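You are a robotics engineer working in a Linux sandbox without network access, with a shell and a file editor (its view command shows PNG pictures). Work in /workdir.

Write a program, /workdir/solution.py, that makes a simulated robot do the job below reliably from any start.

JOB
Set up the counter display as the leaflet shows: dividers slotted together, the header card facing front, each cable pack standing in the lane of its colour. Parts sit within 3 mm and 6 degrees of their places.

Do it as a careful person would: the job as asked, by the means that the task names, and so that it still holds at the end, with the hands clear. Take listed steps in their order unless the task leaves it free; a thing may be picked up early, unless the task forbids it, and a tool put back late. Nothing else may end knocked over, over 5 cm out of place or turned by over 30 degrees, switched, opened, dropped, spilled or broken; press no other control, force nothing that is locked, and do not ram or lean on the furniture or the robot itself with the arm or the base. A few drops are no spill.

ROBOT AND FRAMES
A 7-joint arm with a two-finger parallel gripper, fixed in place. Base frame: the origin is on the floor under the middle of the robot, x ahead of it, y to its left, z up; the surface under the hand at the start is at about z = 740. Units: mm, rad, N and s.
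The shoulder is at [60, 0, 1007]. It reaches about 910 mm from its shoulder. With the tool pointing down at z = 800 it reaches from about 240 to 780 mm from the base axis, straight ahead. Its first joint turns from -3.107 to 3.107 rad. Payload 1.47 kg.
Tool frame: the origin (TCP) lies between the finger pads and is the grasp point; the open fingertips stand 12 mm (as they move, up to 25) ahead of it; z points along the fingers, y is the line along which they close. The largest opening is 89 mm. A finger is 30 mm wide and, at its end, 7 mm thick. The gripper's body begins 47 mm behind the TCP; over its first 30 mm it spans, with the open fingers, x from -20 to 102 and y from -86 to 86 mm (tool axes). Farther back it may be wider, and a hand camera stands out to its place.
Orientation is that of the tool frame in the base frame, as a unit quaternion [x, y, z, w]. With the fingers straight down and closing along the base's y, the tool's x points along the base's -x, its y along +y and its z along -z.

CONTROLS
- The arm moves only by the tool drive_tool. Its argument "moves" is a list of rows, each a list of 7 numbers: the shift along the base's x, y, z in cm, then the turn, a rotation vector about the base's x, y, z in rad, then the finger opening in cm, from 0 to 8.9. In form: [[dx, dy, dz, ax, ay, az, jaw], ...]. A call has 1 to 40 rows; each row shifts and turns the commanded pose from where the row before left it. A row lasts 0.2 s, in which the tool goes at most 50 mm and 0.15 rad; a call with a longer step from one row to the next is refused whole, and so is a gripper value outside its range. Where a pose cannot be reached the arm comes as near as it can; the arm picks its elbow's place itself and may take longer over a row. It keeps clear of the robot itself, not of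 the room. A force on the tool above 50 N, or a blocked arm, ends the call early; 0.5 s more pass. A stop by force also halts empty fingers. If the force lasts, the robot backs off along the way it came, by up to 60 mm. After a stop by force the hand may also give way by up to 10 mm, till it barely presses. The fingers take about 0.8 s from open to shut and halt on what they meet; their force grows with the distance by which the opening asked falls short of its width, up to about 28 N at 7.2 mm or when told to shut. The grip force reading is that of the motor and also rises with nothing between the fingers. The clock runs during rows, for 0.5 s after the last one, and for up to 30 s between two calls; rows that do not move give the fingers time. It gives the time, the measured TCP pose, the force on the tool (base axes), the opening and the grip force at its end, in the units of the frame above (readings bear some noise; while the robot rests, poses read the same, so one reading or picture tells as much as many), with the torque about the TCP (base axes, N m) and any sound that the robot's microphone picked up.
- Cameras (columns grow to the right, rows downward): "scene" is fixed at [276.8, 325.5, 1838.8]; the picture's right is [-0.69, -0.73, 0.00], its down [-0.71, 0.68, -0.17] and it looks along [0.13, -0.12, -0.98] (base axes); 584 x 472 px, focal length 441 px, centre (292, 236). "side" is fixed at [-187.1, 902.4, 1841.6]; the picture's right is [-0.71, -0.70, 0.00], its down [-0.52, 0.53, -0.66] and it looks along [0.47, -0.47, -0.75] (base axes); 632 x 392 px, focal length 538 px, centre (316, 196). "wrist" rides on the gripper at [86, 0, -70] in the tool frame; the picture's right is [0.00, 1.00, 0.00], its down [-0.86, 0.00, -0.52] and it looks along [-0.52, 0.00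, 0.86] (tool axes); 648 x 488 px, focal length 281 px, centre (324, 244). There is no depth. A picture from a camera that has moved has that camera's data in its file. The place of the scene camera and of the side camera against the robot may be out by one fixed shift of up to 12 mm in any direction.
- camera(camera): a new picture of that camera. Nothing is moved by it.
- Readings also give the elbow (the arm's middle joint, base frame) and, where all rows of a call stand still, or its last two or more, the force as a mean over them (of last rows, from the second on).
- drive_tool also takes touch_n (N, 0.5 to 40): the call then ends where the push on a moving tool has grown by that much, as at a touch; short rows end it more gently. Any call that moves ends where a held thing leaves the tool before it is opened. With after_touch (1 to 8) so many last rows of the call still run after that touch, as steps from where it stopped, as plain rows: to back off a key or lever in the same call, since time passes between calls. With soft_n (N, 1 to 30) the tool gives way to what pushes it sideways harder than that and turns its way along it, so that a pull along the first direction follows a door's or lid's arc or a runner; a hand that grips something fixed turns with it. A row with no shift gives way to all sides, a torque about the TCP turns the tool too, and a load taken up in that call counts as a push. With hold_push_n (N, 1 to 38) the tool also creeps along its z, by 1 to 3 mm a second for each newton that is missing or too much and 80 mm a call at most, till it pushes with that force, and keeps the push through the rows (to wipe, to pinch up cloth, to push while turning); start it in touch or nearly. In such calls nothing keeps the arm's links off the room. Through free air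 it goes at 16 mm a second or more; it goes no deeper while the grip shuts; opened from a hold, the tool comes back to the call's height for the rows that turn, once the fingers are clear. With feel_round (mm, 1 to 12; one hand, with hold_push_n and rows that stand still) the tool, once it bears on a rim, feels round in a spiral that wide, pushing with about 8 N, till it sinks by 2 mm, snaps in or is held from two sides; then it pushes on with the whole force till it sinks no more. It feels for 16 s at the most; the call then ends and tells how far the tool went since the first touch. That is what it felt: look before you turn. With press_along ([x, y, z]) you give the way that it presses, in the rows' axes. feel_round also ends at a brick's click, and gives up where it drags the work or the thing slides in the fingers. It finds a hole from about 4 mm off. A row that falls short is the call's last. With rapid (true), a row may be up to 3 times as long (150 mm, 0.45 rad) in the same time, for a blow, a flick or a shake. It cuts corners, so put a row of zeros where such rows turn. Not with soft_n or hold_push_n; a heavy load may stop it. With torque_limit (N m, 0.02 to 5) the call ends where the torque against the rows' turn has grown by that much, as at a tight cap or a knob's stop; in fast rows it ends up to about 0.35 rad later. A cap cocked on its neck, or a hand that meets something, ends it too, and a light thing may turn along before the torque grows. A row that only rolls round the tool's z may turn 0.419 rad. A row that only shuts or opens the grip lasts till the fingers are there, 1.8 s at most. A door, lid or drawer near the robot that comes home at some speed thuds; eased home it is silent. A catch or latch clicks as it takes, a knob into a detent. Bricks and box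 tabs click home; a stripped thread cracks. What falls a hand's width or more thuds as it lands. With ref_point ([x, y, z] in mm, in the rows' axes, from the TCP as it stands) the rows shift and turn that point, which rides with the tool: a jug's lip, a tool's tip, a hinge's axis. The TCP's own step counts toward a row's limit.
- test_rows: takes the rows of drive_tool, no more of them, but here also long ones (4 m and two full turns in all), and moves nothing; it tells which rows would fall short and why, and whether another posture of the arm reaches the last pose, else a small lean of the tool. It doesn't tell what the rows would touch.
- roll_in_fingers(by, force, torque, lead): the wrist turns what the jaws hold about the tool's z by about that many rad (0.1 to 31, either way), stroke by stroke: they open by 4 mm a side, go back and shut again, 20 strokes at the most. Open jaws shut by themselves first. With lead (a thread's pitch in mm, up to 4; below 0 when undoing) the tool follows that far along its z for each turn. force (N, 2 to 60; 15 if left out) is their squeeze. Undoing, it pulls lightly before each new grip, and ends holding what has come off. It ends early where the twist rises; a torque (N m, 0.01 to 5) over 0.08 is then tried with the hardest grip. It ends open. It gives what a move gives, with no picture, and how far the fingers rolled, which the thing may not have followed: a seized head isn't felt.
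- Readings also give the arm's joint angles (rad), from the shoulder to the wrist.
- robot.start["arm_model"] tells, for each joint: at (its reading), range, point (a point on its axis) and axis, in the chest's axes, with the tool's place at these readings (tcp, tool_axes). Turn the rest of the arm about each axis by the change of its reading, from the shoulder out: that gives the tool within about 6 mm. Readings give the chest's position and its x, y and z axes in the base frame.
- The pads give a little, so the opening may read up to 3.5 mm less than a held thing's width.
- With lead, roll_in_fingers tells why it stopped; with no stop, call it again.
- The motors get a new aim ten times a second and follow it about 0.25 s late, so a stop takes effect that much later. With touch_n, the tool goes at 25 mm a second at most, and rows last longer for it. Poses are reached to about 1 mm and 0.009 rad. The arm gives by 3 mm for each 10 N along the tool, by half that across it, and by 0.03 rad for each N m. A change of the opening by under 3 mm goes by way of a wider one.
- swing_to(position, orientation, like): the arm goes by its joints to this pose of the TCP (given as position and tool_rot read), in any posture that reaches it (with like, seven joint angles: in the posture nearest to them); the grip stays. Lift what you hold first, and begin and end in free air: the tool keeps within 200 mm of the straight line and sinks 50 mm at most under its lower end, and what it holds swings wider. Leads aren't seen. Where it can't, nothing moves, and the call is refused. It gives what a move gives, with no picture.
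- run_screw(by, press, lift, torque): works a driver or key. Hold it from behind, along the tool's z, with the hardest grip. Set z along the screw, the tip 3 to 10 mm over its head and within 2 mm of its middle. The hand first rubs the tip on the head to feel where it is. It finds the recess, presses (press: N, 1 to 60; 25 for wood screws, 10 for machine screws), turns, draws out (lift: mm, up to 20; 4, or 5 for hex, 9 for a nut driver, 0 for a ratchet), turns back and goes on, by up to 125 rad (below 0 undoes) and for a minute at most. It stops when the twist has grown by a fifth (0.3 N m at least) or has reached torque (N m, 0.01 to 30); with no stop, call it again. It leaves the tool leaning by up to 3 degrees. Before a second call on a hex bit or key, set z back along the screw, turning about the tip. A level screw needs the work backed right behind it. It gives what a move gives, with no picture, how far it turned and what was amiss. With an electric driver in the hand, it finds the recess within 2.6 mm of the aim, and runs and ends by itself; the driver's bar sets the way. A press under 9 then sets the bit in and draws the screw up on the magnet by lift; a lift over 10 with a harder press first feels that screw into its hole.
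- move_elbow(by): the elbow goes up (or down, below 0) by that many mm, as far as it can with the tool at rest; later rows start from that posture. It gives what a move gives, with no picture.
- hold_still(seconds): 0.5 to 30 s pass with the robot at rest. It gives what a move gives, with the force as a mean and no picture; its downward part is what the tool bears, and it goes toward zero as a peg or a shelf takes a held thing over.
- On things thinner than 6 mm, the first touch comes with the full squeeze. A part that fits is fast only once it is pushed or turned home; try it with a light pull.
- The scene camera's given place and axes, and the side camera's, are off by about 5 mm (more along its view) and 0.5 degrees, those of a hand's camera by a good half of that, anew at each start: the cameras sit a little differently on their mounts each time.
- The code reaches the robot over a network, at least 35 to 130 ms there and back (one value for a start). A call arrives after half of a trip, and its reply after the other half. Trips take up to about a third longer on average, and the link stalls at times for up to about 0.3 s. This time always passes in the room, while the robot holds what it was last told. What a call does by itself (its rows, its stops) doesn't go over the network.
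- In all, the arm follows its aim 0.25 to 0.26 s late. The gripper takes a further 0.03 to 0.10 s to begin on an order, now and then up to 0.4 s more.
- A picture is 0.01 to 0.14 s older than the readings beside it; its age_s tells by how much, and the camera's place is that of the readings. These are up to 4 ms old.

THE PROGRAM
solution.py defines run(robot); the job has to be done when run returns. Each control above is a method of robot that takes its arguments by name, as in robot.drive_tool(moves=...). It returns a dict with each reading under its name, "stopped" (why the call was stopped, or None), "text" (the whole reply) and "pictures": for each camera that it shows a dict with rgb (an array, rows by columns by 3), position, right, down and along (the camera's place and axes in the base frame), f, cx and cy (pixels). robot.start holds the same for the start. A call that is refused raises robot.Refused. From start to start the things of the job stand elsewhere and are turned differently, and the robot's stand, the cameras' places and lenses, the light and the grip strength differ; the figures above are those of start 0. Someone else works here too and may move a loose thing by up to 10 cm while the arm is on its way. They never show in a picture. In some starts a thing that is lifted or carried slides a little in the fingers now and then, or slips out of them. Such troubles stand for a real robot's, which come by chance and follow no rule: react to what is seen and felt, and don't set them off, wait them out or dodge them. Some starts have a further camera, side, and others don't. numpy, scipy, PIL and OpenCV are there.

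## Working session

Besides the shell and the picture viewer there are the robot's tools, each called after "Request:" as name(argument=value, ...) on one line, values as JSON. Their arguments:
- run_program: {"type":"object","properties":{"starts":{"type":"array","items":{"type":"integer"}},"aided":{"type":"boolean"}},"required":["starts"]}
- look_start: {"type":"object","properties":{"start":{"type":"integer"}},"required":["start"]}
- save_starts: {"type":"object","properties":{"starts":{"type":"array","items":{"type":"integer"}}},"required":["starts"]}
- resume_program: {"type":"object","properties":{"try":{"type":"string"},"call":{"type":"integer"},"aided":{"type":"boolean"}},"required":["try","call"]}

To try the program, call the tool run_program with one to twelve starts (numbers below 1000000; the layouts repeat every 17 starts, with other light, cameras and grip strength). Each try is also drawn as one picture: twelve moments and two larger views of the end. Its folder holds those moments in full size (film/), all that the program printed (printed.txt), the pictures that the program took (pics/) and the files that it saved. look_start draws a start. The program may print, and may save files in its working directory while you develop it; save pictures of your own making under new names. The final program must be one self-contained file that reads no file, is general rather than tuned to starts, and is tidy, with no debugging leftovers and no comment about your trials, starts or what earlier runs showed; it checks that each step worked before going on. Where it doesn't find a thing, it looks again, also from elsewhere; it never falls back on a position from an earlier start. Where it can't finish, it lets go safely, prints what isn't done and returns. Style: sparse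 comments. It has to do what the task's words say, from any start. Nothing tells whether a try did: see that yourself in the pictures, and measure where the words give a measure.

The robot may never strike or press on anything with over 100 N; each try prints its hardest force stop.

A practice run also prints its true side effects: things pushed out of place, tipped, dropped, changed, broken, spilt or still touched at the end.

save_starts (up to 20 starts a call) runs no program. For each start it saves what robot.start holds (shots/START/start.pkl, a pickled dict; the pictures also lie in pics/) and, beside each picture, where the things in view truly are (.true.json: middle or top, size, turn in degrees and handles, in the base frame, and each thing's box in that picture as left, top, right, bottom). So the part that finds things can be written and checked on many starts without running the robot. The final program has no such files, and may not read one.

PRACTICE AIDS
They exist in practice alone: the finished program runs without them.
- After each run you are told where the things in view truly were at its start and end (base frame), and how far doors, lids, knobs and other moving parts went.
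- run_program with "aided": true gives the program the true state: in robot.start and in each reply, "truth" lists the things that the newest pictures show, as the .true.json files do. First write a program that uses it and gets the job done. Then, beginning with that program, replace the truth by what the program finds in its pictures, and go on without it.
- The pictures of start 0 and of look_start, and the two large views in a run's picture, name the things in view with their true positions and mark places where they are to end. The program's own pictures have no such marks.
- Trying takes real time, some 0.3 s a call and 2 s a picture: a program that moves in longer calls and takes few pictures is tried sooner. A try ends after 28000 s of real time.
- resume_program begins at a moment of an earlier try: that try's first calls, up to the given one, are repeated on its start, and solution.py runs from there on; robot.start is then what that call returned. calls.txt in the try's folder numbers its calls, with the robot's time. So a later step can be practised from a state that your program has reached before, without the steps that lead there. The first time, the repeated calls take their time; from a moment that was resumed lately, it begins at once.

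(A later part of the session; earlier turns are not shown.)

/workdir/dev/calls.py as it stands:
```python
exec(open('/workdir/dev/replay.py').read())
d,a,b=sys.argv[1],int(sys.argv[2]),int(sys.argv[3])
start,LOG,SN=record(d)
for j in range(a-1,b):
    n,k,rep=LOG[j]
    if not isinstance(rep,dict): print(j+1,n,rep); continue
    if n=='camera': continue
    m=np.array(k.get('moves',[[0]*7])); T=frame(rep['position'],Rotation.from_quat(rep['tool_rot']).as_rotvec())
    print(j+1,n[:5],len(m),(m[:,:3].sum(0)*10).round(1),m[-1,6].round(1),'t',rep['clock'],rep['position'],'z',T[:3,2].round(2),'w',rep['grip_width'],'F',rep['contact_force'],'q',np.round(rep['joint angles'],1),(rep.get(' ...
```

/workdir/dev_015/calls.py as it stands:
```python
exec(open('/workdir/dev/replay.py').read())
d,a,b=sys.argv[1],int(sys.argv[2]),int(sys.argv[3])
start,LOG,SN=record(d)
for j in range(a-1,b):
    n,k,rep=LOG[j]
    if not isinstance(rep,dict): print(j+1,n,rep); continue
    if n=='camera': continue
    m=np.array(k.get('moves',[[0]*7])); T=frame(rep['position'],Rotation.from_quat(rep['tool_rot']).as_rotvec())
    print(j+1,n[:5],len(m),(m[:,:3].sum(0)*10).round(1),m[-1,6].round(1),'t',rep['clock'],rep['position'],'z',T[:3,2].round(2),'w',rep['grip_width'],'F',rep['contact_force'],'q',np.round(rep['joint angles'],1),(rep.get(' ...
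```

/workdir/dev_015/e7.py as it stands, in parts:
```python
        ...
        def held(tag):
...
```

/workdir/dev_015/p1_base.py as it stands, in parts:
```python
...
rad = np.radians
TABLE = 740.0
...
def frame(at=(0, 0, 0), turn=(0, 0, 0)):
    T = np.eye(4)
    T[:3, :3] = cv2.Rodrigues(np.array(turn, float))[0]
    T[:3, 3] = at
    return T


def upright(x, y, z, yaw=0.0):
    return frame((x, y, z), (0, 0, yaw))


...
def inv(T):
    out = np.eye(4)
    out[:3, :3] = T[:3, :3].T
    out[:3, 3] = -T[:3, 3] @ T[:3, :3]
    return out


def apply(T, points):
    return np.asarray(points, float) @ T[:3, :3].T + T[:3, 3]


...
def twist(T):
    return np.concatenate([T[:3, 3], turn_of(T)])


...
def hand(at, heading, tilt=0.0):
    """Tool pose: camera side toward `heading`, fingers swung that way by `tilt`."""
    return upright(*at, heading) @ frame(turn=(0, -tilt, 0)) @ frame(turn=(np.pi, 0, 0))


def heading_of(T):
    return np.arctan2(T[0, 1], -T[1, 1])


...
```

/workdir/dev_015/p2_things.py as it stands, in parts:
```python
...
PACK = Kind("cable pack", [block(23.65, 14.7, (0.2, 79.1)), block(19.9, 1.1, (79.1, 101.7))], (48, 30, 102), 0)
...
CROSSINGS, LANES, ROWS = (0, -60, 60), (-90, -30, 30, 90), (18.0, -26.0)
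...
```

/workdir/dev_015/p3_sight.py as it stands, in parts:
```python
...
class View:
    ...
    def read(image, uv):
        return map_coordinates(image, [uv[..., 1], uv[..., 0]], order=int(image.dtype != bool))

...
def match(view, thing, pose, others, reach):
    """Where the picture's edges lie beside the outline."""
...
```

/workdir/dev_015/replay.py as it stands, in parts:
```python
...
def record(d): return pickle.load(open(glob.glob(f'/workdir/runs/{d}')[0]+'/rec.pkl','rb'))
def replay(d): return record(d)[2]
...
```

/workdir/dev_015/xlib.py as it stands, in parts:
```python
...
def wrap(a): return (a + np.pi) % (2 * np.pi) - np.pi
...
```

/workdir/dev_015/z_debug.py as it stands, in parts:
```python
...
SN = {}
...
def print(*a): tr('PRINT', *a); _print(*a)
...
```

```bash
cd /workdir && for d in runs/01[2-5]_*; do awk -v d=$(basename $d) '/ PLAN /{p=$0; n++} /stop:/ && /left the tool/ && !/practice/{print d, "n="n, substr($0,1,12), substr(p,1,75), $(NF-2),$(NF-1),$NF} END{print d, "  plans", n, "calls", $1}' $d/trace.txt; done 2>/dev/null | cut -c1-170
```

```text
012_start23   plans  calls 38
012_start28   plans  calls 45
012_start34   plans 9 calls 293
012_start37   plans  calls 44
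012_start43 n=5 204    stop: 195 PLAN short divider at 60 mm [537.  48.] tilt 10 16 False 0.4 -0.1 4.2]
012_start43   plans 5 calls 204
012_start44   plans 6 calls 201
012_start46   plans  calls 45
012_start49 n=5 212    stop: 200 PLAN short divider at -60 mm [256. 529.] tilt 10 16 False [0.9 0.4 3.2]
012_start49   plans 5 calls 212
013_start19   plans 27 calls 809
013_start23   plans  calls 37
013_start28   plans 17 calls 565
013_start33   plans 14 calls 518
013_start34 n=8 316    stop: 307 PLAN orange pack, back row [283.  93.] tilt 11 52 True [-0.5 0.6 0.2]
013_start34   plans 13 calls 336
013_start37 n=2 111    stop: 102 PLAN short divider at 60 mm [ 64. 657.] tilt 10 16 True 0.4 -0.1 2.5]
013_start37   plans 7 calls 133
013_start44 n=11 360    stop: 351 PLAN orange pack, front row [437. 191.] tilt 11 52 True [-1.8 -0.6 -0.4]
013_start44   plans 16 calls 380
013_start49   plans 22 calls 697
014_start19   plans 22 calls 632
014_start23   plans  calls 64
014_start33 n=6 296    stop: 287 PLAN blue pack, back row blue cable pack [425. 359. 791.] tilts 11 11 w 413.6 373. 1051.8]
014_start33 n=7 340    stop: 330 PLAN red pack, back row red cable pack [405. 253. 791.] tilts 11 11 w 4 404.2 250.1 1007.7]
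014_start33 n=17 629    stop: 619 PLAN aside blue cable pack [496. 368. 755.] tilts 15 75 w 48 to [320. 2 [500.5 369. 883.6]
014_start33   plans 21 calls 798
014_start34   plans 13 calls 449
014_start37 n=3 130    stop: 122 PLAN short divider at 0 mm short divider [-20. 743. 770.] tilts 20 20 w [-18.2 739.6 830.7]
014_start37   plans 4 calls 332
014_start44   plans 13 calls 426
015_start40 n=1 58    stop:  46 PLAN long divider long divider [163. 770. 770.] tilts 30 30 w 3 to [312. [288.4 599.9 879.5]
015_start40 n=1 59    stop:  46 PLAN long divider long divider [163. 770. 770.] tilts 30 30 w 3 to [312. [288.4 599.8 879.2]
015_start40 n=20 1826    stop 1817 PLAN aside long divider [223. 711. 863.] tilts 45 45 w 3 to [223. 712. 226.8 707.5 1013.9]
015_start40   plans 54 calls 4713
015_start52   plans 21 calls 763
015_start55   plans 16 calls 597
015_start56   plans 7 calls 511
015_start58 n=2 100    stop: 91 PLAN short divider at 0 mm short divider [460. 491. 770.] tilts 10 10 w  [460.9 488.2 834.5]
015_start58 n=19 786    stop: 773 PLAN blue pack, front row blue cable pack [ 304. -289.  791.] tilts 11  78.3 981. ]
015_start58   plans 23 calls 943
015_start59 n=9 361    stop: 352 PLAN red pack, back row red cable pack [ 394. -105.  791.] tilts 11 11  389.6 -107.8 1054.7]
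015_start59 n=17 613    stop: 601 PLAN aside red cable pack [363. -52. 765.] tilts 15 75 w 30 to [400. -5 [390.1 -61.5 846.7]
015_start59   plans 18 calls 681
015_start62   plans 64 calls 6190
015_start63   plans 10 calls 378
015_start64   plans 15 calls 556
015_start65   plans 17 calls 645
```

View /workdir/start0/pics/000_side.png

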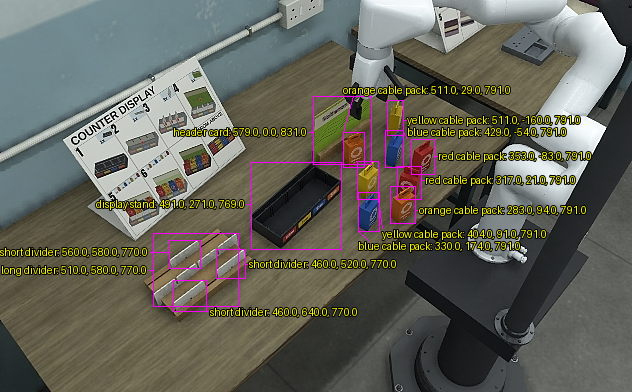

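```bash
cd /workdir && cat > dev/moved.py <<'EOF'
import pickle,sys,glob,numpy as np
for d in sys.argv[1:]:
    try: start,LOG,SN=pickle.load(open(d+'/rec.pkl','rb'))
    except Exception as e: print(d,'-'); continue
    prev=None; out=[]
    for i,(n,k,rep) in enumerate([(0,0,start)]+LOG):
        if not isinstance(rep,dict) or not rep.get('truth'): continue
        T=rep['truth']; tcp=np.array(rep['position'])
        if prev is not None:
            for t in T:
                c=[q for q in prev[0] if q['name']==t['name']]
                now=[q for q in T if q['name']==t['name']]
                if not c or len(c)<len(now): continue
                e=min(np.linalg.norm(np.array(q['centre'])-t['centre']) for q in c)
                if e>6 and min(np.linalg.norm(tcp-t['centre']),np.linalg.norm(prev[1]-t['centre']))>170 and i-prev[2]<8: out.append((i,t['name'][:12],round(e)))
        prev=(T,tcp,i)
    print(d[5:],out[:6],flush=True)
EOF
ls -la runs/015_start40/rec.pkl; python dev/moved.py runs/01[34]_* runs/015_start5* runs/015_start6[345]; df -h /workdir | tail -1
```

```text
-rw-r--r-- 1 agent agent 276948900 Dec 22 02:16 runs/015_start40/rec.pkl
/dev/vda        252G  6.7G   75G   9% /Traceback (most recent call last):
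  File "/workdir/dev/moved.py", line 8, in <module>
    T=rep['truth']; tcp=np.array(rep['position'])
                                 ~~~^^^^^^^^^^^^
KeyError: 'position'
```

```bash
cd /workdir && sed -i "s/tcp=np.array(rep\['position'\])/tcp=np.array(rep['position']) if 'position' in rep else tcp/" dev/moved.py && python dev/moved.py runs/01[34]_* runs/015_start5* runs/015_start6[345]
```

```text
013_start19 [(508, 'header card', 7)]
013_start23 []
013_start28 []
013_start33 []
013_start34 []
013_start37 []
013_start44 [(360, 'orange cable', 138)]
013_start49 []
014_start19 [(386, 'yellow cable', 180), (386, 'blue cable p', 76)]
014_start23 []
014_start33 []
014_start34 []
014_start37 []
014_start44 []
015_start52 [(293, 'red cable pa', 16), (293, 'blue cable p', 226)]
015_start55 []
015_start56 [(356, 'short divide', 23)]
015_start58 [(222, 'short divide', 149), (536, 'red cable pa', 199), (786, 'blue cable p', 169)]
015_start59 []
015_start63 []
015_start64 [(454, 'yellow cable', 192)]
015_start65 []
```

```bash
cd /workdir && cat > dev/moved.py <<'EOF'
import pickle,sys,glob,numpy as np
for d in sys.argv[1:]:
    try: start,LOG,SN=pickle.load(open(d+'/rec.pkl','rb'))
    except Exception as e: print(d,'-'); continue
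    T0=start.get('truth'); out=[]
    if not T0: continue
    near={}
    for i,(n,k,rep) in enumerate(LOG):
        if not isinstance(rep,dict): continue
        if 'left the tool' in (rep.get('stopped') or ''): break
        if 'position' in rep: tcp=np.array(rep['position'])
        st=[t for t in T0 if t['name']=='display stand'][0]['centre']
        for t in rep.get('truth') or []:
            c=[q for q in T0 if q['name']==t['name']]
            if not c: continue
            e=min(np.linalg.norm(np.array(q['centre'])-t['centre']) for q in c)
            if e>6 and t['centre'][2]<(835 if 'card' in t['name'] else 793) and (np.linalg.norm(np.array(t['centre'])[:2]-st[:2])>125 or 'stand' in t['name']) and np.linalg.norm(tcp-t['centre'])>100 and t['name'] not in near: near[t['name']]=(i,round(e))
    print(d[5:],len(T0),near,flush=True)
EOF
python dev/moved.py runs/01[234]_* runs/015_start5* runs/015_start6[345]; grep -h "PRINT Trying" runs/01[345]_*/trace.txt | cut -d' ' -f2- | sort | uniq -c | sort -rn | head -20
```

```text
012_start23 14 {}
012_start28 14 {}
012_start34 14 {'display stand': (281, 7)}
012_start37 14 {}
012_start43 14 {}
012_start44 14 {}
012_start46 14 {}
012_start49 14 {}
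013_start19 14 {}
013_start23 14 {}
013_start28 14 {}
013_start33 15 {'display stand': (213, 7)}
013_start34 14 {'orange cable pack': (314, 44)}
013_start37 14 {}
013_start44 14 {}
013_start49 14 {}
014_start19 14 {'yellow cable pack': (385, 94), 'blue cable pack': (385, 76)}
014_start23 14 {}
014_start33 15 {}
014_start34 14 {}
014_start37 14 {}
014_start44 14 {}
015_start52 14 {}
015_start55 14 {}
015_start56 14 {}
015_start58 14 {}
015_start59 15 {}
015_start63 14 {}
015_start64 15 {}
015_start65 14 {}
     29 PRINT Trying again: the part slipped out.
     17 PRINT Trying again: the hand cannot get at the short divider.
     15 PRINT Trying again: moving the parts did not help.
     10 PRINT Trying again: the orange cable pack is not where it was.
     10 PRINT Trying again: the hand met something on its way to the blue cable pack.
      9 PRINT Trying again: the hand met something on its way to the long divider.
      9 PRINT Trying again: the arm did not get there (out of reach).
      5 PRINT Trying again: the short divider is not where it was.
      2 PRINT Trying again: the long divider does not go in.
      2 PRINT Trying again: the arm did not get there (the held thing left the tool; the commanded pose is now the measured one).
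      1 PRINT Trying again: the arm did not get there (stopped in row 8: the held thing left the tool; the commanded pose is now the measured one).
```

```bash
cd /workdir && awk '$1>=365 && $1<=402' runs/014_start19/trace.txt | cut -c1-190 | head -14; python dev/calls.py 014_start19 378 387 | cut -c1-230; python - <<'EOF'
import pickle
s,L,SN=pickle.load(open('/workdir/runs/014_start33/rec.pkl','rb'))
print([t['name'] for t in s['truth']]); print(s['truth'][0])
EOF
```

```text
366   down [-0.1 -0.   0.5 -0.1 -0.   0.1] [-0.2 -0.5 -0.6] [1. 1. 0.]
367    stop: stopped in row 30: the force on the tool changed by as much  [ 0.3  0.  -0.1] [405.1 173.1 852.7]
367   seated [-1.1  0.2 -1.3 -0.1 -0.1 -0.4] w 39.10
370 PLAN yellow pack, front row yellow cable pack [406.  60. 791.] tilts 11 11 w 40 to [423. 291. 796.] [-0. -0.  1.]
373   fit yellow cable pack 0.94 [-0.2 -0.3 -0.   0.   0.   1.6]
376   trim [-0.3  0.6 -0.3  0.   0.1  0. ]
377   held 39.30 [-0.5  0.6 -0.4  0.   0.1  0. ]
380 PRINT Trying again: the arm did not get there (out of reach).
385   seated [-194.5  -22.4  192.9   -2.6   12.2   87.4] w 39.30
378 drive 4 [ 0.  0. 30.] 2.8 t 745.6 [400.2, 59.5, 878.8] z [ 0.19  0.04 -0.98] w 39.3 F [0.7, 0.4, -0.3] q [ 1.  -0.6 -0.9  2.7 -0.7  0.8 -2.6]  
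379 drive 40 [  8.   99.8 172.8] 2.8 t 751.7 [408.2, 105.3, 1051.3] z [ 0.18  0.06 -0.98] w 39.3 F [-0.2, 0.4, -0.8] q [ 2.7 -1.9 -0.3  2.2 -1.4  2.7 -3.1]  
380 drive 36 [-34.3 137.1  -2.2] 2.8 t 752.5 [408.0, 105.0, 1051.7] z [ 0.18  0.06 -0.98] w 39.3 F [0.6, 0.8, -0.8] q [ 2.7 -1.9 -0.3  2.2 -1.4  2.7 -3.1]  
381 drive 1 [0. 0. 0.] 2.8 t 753.3 [408.1, 105.0, 1051.6] z [ 0.18  0.06 -0.98] w 39.3 F [-0.6, 0.6, -0.6] q [ 2.7 -1.9 -0.3  2.2 -1.4  2.7 -3.1]  
382 drive 4 [ 0.  0. 30.] 2.8 t 754.7 [407.3, 105.4, 1082.9] z [ 0.18  0.06 -0.98] w 39.3 F [0.5, 0.1, 0.5] q [ 2.7 -1.8 -0.4  2.1 -1.4  2.6 -3.1]  
383 drive 23 [  -6.1  -46.4 -111.1] 2.8 t 756.0 [407.2, 104.9, 1044.7] z [ 0.18  0.06 -0.98] w 39.3 F [-0.6, -0.5, -0.4] q [ 2.8 -1.9 -0.3  2.2 -1.4  2.7 -3.1]  
384 drive 40 [   0.     0.  -158.3] 2.8 t 756.8 [407.3, 104.9, 1044.9] z [ 0.18  0.06 -0.98] w 39.3 F [0.0, 0.1, -0.3] q [ 2.8 -1.9 -0.3  2.2 -1.4  2.7 -3.1]  
385 drive 37 [   0.     0.  -146.4] 2.8 t 757.6 [407.3, 104.9, 1044.8] z [ 0.18  0.06 -0.98] w 39.3 F [0.5, -0.4, -0.5] q [ 2.8 -1.9 -0.3  2.2 -1.4  2.7 -3.1]  
386 drive 1 [0. 0. 0.] 4.6 t 758.6 [407.3, 104.9, 1044.8] z [ 0.18  0.06 -0.98] w 45.9 F [-0.4, -0.2, -0.8] q [ 2.8 -1.9 -0.3  2.2 -1.4  2.7 -3.1]  
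387 drive 5 [-6.7  0.9 39.4] 4.6 t 760.1 [400.5, 106.7, 1083.2] z [ 0.18  0.06 -0.98] w 45.9 F [-0.3, 0.3, 0.0] q [ 2.7 -1.8 -0.4  2.1 -1.3  2.6 -3. ]  
['display stand', 'long divider', 'short divider', 'short divider', 'short divider', 'header card', 'red cable pack', 'red cable pack', 'yellow cable pack', 'yellow cable pack', 'blue cable pack', 'blue cable pack', 'orange cable pack', 'orange cable pack', 'leaflet']
{'name': 'display stand', 'centre': [321.0, 513.0, 769.0], 'size': [248.0, 100.0, 58.0], 'yaw': -56.0, 'tilt': 0, 'foot_top_z': [740.0, 798.0]}
```

```bash
cd /workdir && grep -vE "fit |search" runs/015_start40/trace.txt | cut -c1-170 | sed -n 3,48p; echo; grep -vE "fit |search|trim|down" runs/015_start62/trace.txt | cut -c1-170 | sed -n 3,30p
```

```text
31 calib [ 88.6  -1.9 -66.6] [313.8 501.2 739.9] labels 0.80
46 PLAN long divider long divider [163. 770. 770.] tilts 30 30 w 3 to [312. 498. 770.] [0. 0. 1.]
53   trim [ 0.4 -1.1 -0.9 -0.2  0.  -0.1]
54   held 3.10 [ 0.9 -0.7 -0.5 -0.3 -0.  -0.1]
58    stop: the held thing left the tool; the commanded pose is now the  [-0.4 -0.7  0.8] [288.4 599.9 879.5]
58 PRINT Trying again: the part slipped out.
59    stop: stopped in row 1: the held thing left the tool; the commande [-0.7  0.2  0.6] [288.4 599.8 879.2]
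59   seated [ 69.2 -80.2  81.5   0.1   2.6  -4.8] w 0.00
77 LOCATE long divider 4 0.94 [316.1 630.  756.8] up [ 12. -99.   2.] TRUE [-0.1 -0.  -0.8] 91
93 LOCATE long divider 4 0.93 [316.1 629.7 755.4] up [ 12. -99.   1.] TRUE [-0.1  0.3  0.6] 91
93 REVIEW long divider [316.1 629.7 755.4] up [ 12. -99.   1.] TRUE [-0.1  0.3  0.6] 91
93 NOPLAN long divider 1 long divider
93 NOPLAN long divider 1 aside
93 PLAN aside long divider [316. 630. 755.] tilts 7 90 w 52 to [223. 712. 864.] [1. 0. 0.]
96   trim [-0.   0.7 -1.6 -0.   0.1 -0. ]
97   trim [ 0.3  0.7  0.2  0.1  0.1 -0. ]
99   held 52.00 [ 0.6  1.4  1.5  0.1  0.1 -0. ]
105   carried 80
111   trim [-0.8 -0.9  0.3  0.2  0.  -0.2]
127   down [ 0.7  0.3 -0.3  0.  -0.2  0.2] [ 0.7  0.  -1.6] [ 0.  0. -3.]
128    stop: stopped in row 13: the force on the tool changed by as much  [0.  0.1 0.6] [208.3 697.6 885.8]
129    stop: stopped in row 2: it sank and bears again, or is held from t [ 0.1 -0.5  1.3] [206.4 700.6 863.9]
129   FEEL []
129   seated [-0.1  1.6  3.7  0.6 -0.2  0.1] w 52.00
147 REVIEW long divider [217.1 711.1 862.1] up [100.   3.  -0.] TRUE [-0.1 -0.1  0.9] 90
147 NOPLAN long divider 1 long divider
147 NOPLAN long divider 1 aside
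147 PLAN aside long divider [217. 711. 862.] tilts 45 45 w 3 to [223. 712. 864.] [1. 0. 0.]
151   trim [-0.8 -0.5  0.4  0.1  0.2 -0. ]
154   trim [ 0.6 -0.6  0.1  0.1  0.1 -0.1]
155   held 3.10 [-0.7 -0.3  0.1 -0.2 -0.2  0.2]
158   carried 80
164   trim [ 0.9  0.   0.1 -0.   0.3 -0.2]
181   down [ 0.6  0.7 -0.3  0.2  0.1 -0.2] [-1.  -0.2 -0.1] [-2. -1. -2.]
182    stop: stopped in row 15: the force on the tool changed by as much  [-0.5  1.1  0.2] [ 227.8  707.5 1003. ]
183   FEEL []
188   trim [ 0.1  0.1  0.   0.3 -0.1 -0. ]
205   down [-0.   1.3  1.  -0.2  0.5 -0.2] [-0.1  0.3  0.3] [1. 0. 1.]
206    stop: stopped in row 14: the force on the tool changed by as much  [-0.3 -1.4  0.5] [ 226.9  708.8 1003.1]
207   FEEL []
213   trim [-0.8 -0.5  0.5 -0.2  0.   0.2]
229   down [-0.   0.6  1.1 -0.1  0.2 -0.2] [0.2 0.9 0.3] [-2. -2. -1.]
230    stop: stopped in row 15: the force on the tool changed by as much  [0.1 0.4 0.7] [ 226.9  707.5 1002.9]
231   FEEL []
237   trim [-0.3 -0.3 -0.2  0.1  0.2 -0.2]
253   down [ 0.3 -0.2 -0.1 -0.  -0.1 -0.1] [-0.3 -0.5  0.2] [1. 4. 0.]

30 calib [ 90.4  -0.2 -73.3] [542.4 287.4 739.8] labels 0.76
45 PLAN long divider long divider [610. 579. 770.] tilts 35 35 w 3 to [539. 289. 770.] [-0. -0.  1.]
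52   held 2.70 [ 0.3 -0.3  0.3  0.2 -0.   0. ]
52 INJECT 13
57    stop: practice: the held thing left the tool [0.1 0.1 0.1] [593.1 423.4 877.2]
57 PRINT Trying again: the part slipped out.
58   seated [149.9  18.2  81.1   1.1  -2.3  19. ] w 0.00
76 LOCATE long divider 4 0.88 [624.1 453.2 794. ] up [-3. 95. 32.] TRUE [-0.1 -0.2 -1. ] 72
92 LOCATE long divider 4 0.89 [624.3 453.3 793.1] up [  3. -94.  33.] TRUE [-0.3 -0.3 -0.1] 72
92 REVIEW long divider [624.3 453.3 793.1] up [  3. -94.  33.] TRUE [-0.3 -0.3 -0.1] 72
92 NOPLAN long divider 1 long divider
92 NOPLAN long divider 1 aside
92 PLAN aside long divider [624. 453. 793.] tilts 19 90 w 52 to [661. 497. 864.] [1. 0. 0.]
99   held 52.00 [-0.1  0.2  1.5 -0.   0.  -0.1]
104   carried 80
125    stop: stopped in row 13: the force on the tool changed by as much  [0.1 0.6 0. ] [640.7 497.4 885.3]
126    stop: stopped in row 2: it sank and bears again, or is held from t [-0.1 -0.1  0.5] [638.8 495.6 863.2]
126   FEEL []
126   seated [ 0.4 -1.3 -1.4  0.6 -0.4 -1.2] w 52.00
144 REVIEW long divider [657.2 494.8 863.6] up [100.   3.  -0.] TRUE [-0.2  0.2 -0.6] 90
144 NOPLAN long divider 1 long divider
144 NOPLAN long divider 1 aside
144 PLAN aside long divider [657. 495. 864.] tilts 45 45 w 3 to [611. 497. 864.] [1. 0. 0.]
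149   held 2.90 [ 0.2 -0.2  0.1 -0.2 -0.1  0.1]
152   carried 80
176    stop: stopped in row 13: the force on the tool changed by as much  [0.3 0.7 0.6] [ 611.8  491.5 1005. ]
177   FEEL []
201    stop: stopped in row 13: the force on the tool changed by as much  [0.5 0.6 1.2] [ 611.5  491.4 1005.3]
```

```bash
cd /workdir && python - <<'EOF'
import glob,re,numpy as np
D={}
for f in glob.glob('runs/01[45]_*/trace.txt'):
    seen=set()
    for l in open(f):
        m=re.match(r'\d+ INSPECT (.*) (True|False) \[(.*)\]',l)
        if m and m[1] not in seen:
            seen.add(m[1]); k=m[1].split(', ')[-1] if 'pack' in m[1] else m[1][:10]
            D.setdefault(k,[]).append([float(v) for v in m[3].split()])
np.set_printoptions(precision=2,suppress=True,linewidth=150)
for k,v in D.items():
    v=np.array(v); r=np.linalg.norm(v[:,:3],axis=1); print(k,len(v),'mean',np.median(v,0),'sd',v[r<5].std(0),'top',np.sort(r)[-5:], np.sort(abs(v[:,5]))[-3:])
EOF
```

```text
long divid 12 mean [0.35 0.05 0.   0.   0.   0.05] sd [0.51 0.24 0.   0.   0.   0.09] top [0.5  0.7  0.81 1.04 1.4 ] [0.1 0.2 0.2]
short divi 30 mean [ 0.    0.05  0.    0.    0.   -0.2 ] sd [0.5  0.31 0.   0.   0.   0.23] top [0.9  0.91 0.92 1.   1.17] [0.5 0.5 0.5]
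header car 10 mean [ 0.   -1.05  0.    0.3   0.    0.  ] sd [0.55 0.67 0.   0.36 0.   0.19] top [1.41 1.42 1.7  1.81 2.11] [0.2 0.3 0.4]
back row 40 mean [-0.05  0.15  0.    0.    0.   -0.05] sd [0.83 0.96 0.   0.   0.   1.48] top [2.2  2.28 2.33 2.47 3.11] [2.7 2.8 3.5]
front row 32 mean [ 0.1  -0.2   0.    0.    0.    0.15] sd [0.7  1.51 0.   0.   0.   2.16] top [2.55 2.6  2.6  2.73 2.82] [3.5 3.8 4. ]
```

```bash
cd /workdir && cat > dev/t11.py <<'EOF'
exec(open('/workdir/dev/replay.py').read())
np.set_printoptions(precision=1,suppress=True,linewidth=170)
R=[]
for d in sys.argv[1:]:
    start,LOG,SN=record(d); last=SN[max(SN)]; S=[T for k,p,T,h in last['things'] if k=='stand'][0]
    for i,(n,k,rep) in enumerate(LOG):
        if n=='drive_tool' and len(k['moves'])==1 and abs(k['moves'][0][6]-4.6)<.01 and not any(k['moves'][0][:6]) and 37<LOG[i-1][2]['grip_width']<41 and abs(LOG[i-1][2]['position'][2]-810)<60:
            r=LOG[i-1][2]; T=inv(S)@frame(r['position'],Rotation.from_quat(r['tool_rot']).as_rotvec())
            s=SN[near(SN,i)]; held=[inv(s['pose'])@P for k_,p,P,h in s['things'] if h]
            if not held or abs(T[0,3])>120: continue
            B=T@held[0]@PACK.pivot   # believed at release
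            goal=np.array([round((B[0,3]-30)/60)*60+30,ROWS[int(B[1,3]<-4)],55])
            later=[c for c in SN if c>i and any(k_=='cable pack' and 0.02<np.linalg.norm((inv(S)@P@PACK.pivot)[:3,3]-goal)<5 and abs(twist(inv(S)@P)[5]%np.pi)>1e-4 for k_,p,P,h in SN[c]['things'])]
            P=min((inv(S)@P@PACK.pivot for k_,p,P,h in last['things'] if k_=='cable pack'),key=lambda P:np.linalg.norm(P[:3,3]-goal))
            tr=[t for t in last['truth'] if 'stand' in t['name']][0]; St=upright(*tr['centre'][:2],TABLE,rad(tr['yaw']))
            Q=min((apply(inv(St),t['centre']) for t in last['truth'] if 'pack' in t['name']),key=lambda q:np.linalg.norm(q-goal))
            cam=np.sign(-T[1,0]); H=twist(inv(hand((0,0,0),-np.pi/2*cam,0))@T)
            R.append([goal[1],cam,np.degrees(H[4]),*(B[:3,3]-goal),*(P[:2,3]-goal[:2]),*(Q-goal)[:2],np.degrees(wrap(np.arctan2(P[1,0],P[0,0]),np.pi))])
R=np.array(R); print('row cam tilt | believed xyz | seen xy | true xy | yaw')
for row in ROWS:
    for cam in (1,-1):
        m=R[(R[:,0]==row)&(R[:,1]==cam)]
        if len(m): print(len(m),m.mean(0),'sd',m.std(0)[2:])
print(np.corrcoef(R[:,[3,4,6,7,8,9]].T).round(2)*100)
EOF
python dev/t11.py 014_start34 014_start44 015_start52 015_start55 015_start58 015_start59 015_start64 015_start65
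```

```text
row cam tilt | believed xyz | seen xy | true xy | yaw
33 [ 18.    1.  -12.   -0.   -0.2  -1.3  -0.   -0.2   0.1  -0.4  -0.4] sd [1.8 0.6 0.5 1.6 0.7 1.  0.7 0.9 2.1]
36 [-26.    1.  -11.2  -0.1  -0.2  -1.2  -0.2  -1.1   0.   -0.3   0.1] sd [2.6 0.6 0.6 1.2 0.7 0.9 0.9 1.1 1.9]
[[100.  -3.  71.  -6.  62.  -2.]
 [ -3. 100.   5.  43.  -3.  43.]
 [ 71.   5. 100.  -6.  63.  -4.]
 [ -6.  43.  -6. 100. -10.  63.]
 [ 62.  -3.  63. -10. 100. -26.]
 [ -2.  43.  -4.  63. -26. 100.]]
```

```bash
cd /workdir && cat > dev/t12.py <<'EOF'
exec(open('/workdir/dev/replay.py').read())
np.set_printoptions(precision=1,suppress=True,linewidth=170)
R=[]
def yawof(P): return np.degrees(np.arctan2(P[1,0],P[0,0]))
for d in sys.argv[1:]:
    start,LOG,SN=record(d); last=SN[max(SN)]
    for i,(n,k,rep) in enumerate(LOG):
        if n=='drive_tool' and len(k['moves'])==1 and abs(k['moves'][0][6]-4.6)<.01 and not any(k['moves'][0][:6]) and 37<LOG[i-1][2]['grip_width']<41 and abs(LOG[i-1][2]['position'][2]-810)<60:
            r=LOG[i-1][2]; T=frame(r['position'],Rotation.from_quat(r['tool_rot']).as_rotvec())
            c=near(SN,i); s=SN[c]; held=[P for k_,p,P,h in s['things'] if h]
            if not held or not s['truth']: continue
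            P=held[0]@PACK.pivot
            t=min((t for t in s['truth'] if 'pack' in t['name']),key=lambda t:np.linalg.norm(t['centre']-P[:3,3]))
            B=T@inv(s['pose'])@P
            q=min((t for t in last['truth'] if 'pack' in t['name']),key=lambda t:np.linalg.norm(t['centre']-B[:3,3]))
            if np.linalg.norm(q['centre']-B[:3,3])>6: continue
            F=hand((0,0,0),heading_of(T))[:3,:3]
            R.append([wrap(t['yaw']-yawof(P),180),wrap(q['yaw']-yawof(B),180),wrap(t['yaw']-np.degrees(heading_of(s['pose']))-90,180),wrap(yawof(P)-np.degrees(heading_of(s['pose']))-90,180),t['tilt'],np.degrees(np.arccos(P[2,2])),*((t['centre']-P[:3,3])@F),*((q['centre']-B[:3,3])@F)])
R=np.array(R); print('yawerr hover, yawerr end, true in hand, believed in hand, tilt true, believed | err hover xyz | err end xyz')
print(len(R),R.mean(0),'\n sd',R.std(0)); print((np.corrcoef(R.T)*100).round().astype(int)); print(R[:14])
EOF
python dev/t12.py 014_start34 014_start44 015_start52 015_start55 015_start58 015_start59 015_start64 015_start65
```

```text
yawerr hover, yawerr end, true in hand, believed in hand, tilt true, believed | err hover xyz | err end xyz
68 [-0.1 -0.1 -0.1 -0.   1.1  0.6  0.4 -0.  -1.4  0.1 -0.2 -1.2] 
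 sd [0.4 1.7 0.4 0.4 0.6 0.6 0.8 0.3 1.  0.7 0.6 1.1]
[[100  21  50 -52  10  37 -31  -1   3 -30  19  11]
 [ 21 100 -16 -36 -29   7 -18  11   9 -27  49  15]
 [ 50 -16 100  48  16  33 -21 -18   6 -13   4   2]
 [-52 -36  48 100   6  -4  10 -16   3  17 -15  -9]
 [ 10 -29  16   6 100  49  29 -32 -15  11 -29 -21]
 [ 37   7  33  -4  49 100 -19 -19 -17 -10  13 -21]
 [-31 -18 -21  10  29 -19 100 -14 -43  48 -17 -35]
 [ -1  11 -18 -16 -32 -19 -14 100   3  -9  24  12]
 [  3   9   6   3 -15 -17 -43   3 100 -40 -13  78]
 [-30 -27 -13  17  11 -10  48  -9 -40 100 -16 -30]
 [ 19  49   4 -15 -29  13 -17  24 -13 -16 100   2]
 [ 11  15   2  -9 -21 -21 -35  12  78 -30   2 100]]
[[-0.5 -0.5 -0.3  0.2  1.   0.5  1.1  0.1 -2.4  0.1  0.2 -2. ]
 [ 0.6  1.4  0.6 -0.1  0.   0.1 -0.   0.1 -1.5  0.1  0.3 -1. ]
 [-0.3  1.1 -0.6 -0.3  1.   0.2  0.6  0.1 -1.8 -0.4 -0.4 -1.3]
 [-0.2 -2.3  0.7  0.9  1.   0.1  0.9  0.1 -2.5  0.6 -0.5 -2.2]
 [-0.   0.5 -0.1 -0.1  0.   0.1  0.1 -0.2 -1.3  0.7  0.3  2.5]
 [-0.5 -1.  -0.3  0.2  1.   0.2  1.   0.1 -2.2  1.3 -0.4 -2.2]
 [-0.2  1.7 -0.2  0.1  0.   0.3 -0.3  0.3 -1.4  0.   0.2 -1.5]
 [-0.6 -0.4 -0.6 -0.   1.   0.3  1.   0.1 -2.2 -0.3 -0.3 -1.9]
 [-0.  -1.   0.   0.1  1.   0.  -0.6  0.2 -0.6 -0.8 -0.4 -0.3]
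 [-0.3  2.1 -0.1  0.2  1.   0.2  1.  -0.4 -0.8  0.2  0.2 -1.4]
 [-0.6  2.  -0.3  0.4  1.   0.5  0.3  0.4 -0.5 -0.2  0.1 -0.2]
 [ 0.2 -1.9  0.2 -0.   2.   3.3 -0.5  0.1 -4.3 -0.3  0.4 -3.8]
 [ 0.3 -2.3  0.1 -0.2  1.   0.4  0.9 -0.1 -1.8  1.1  0.1 -1.3]
 [ 0.5  2.  -0.4 -1.   1.   0.4  0.5  0.2 -0.6 -0.4  0.8 -0.5]]
```

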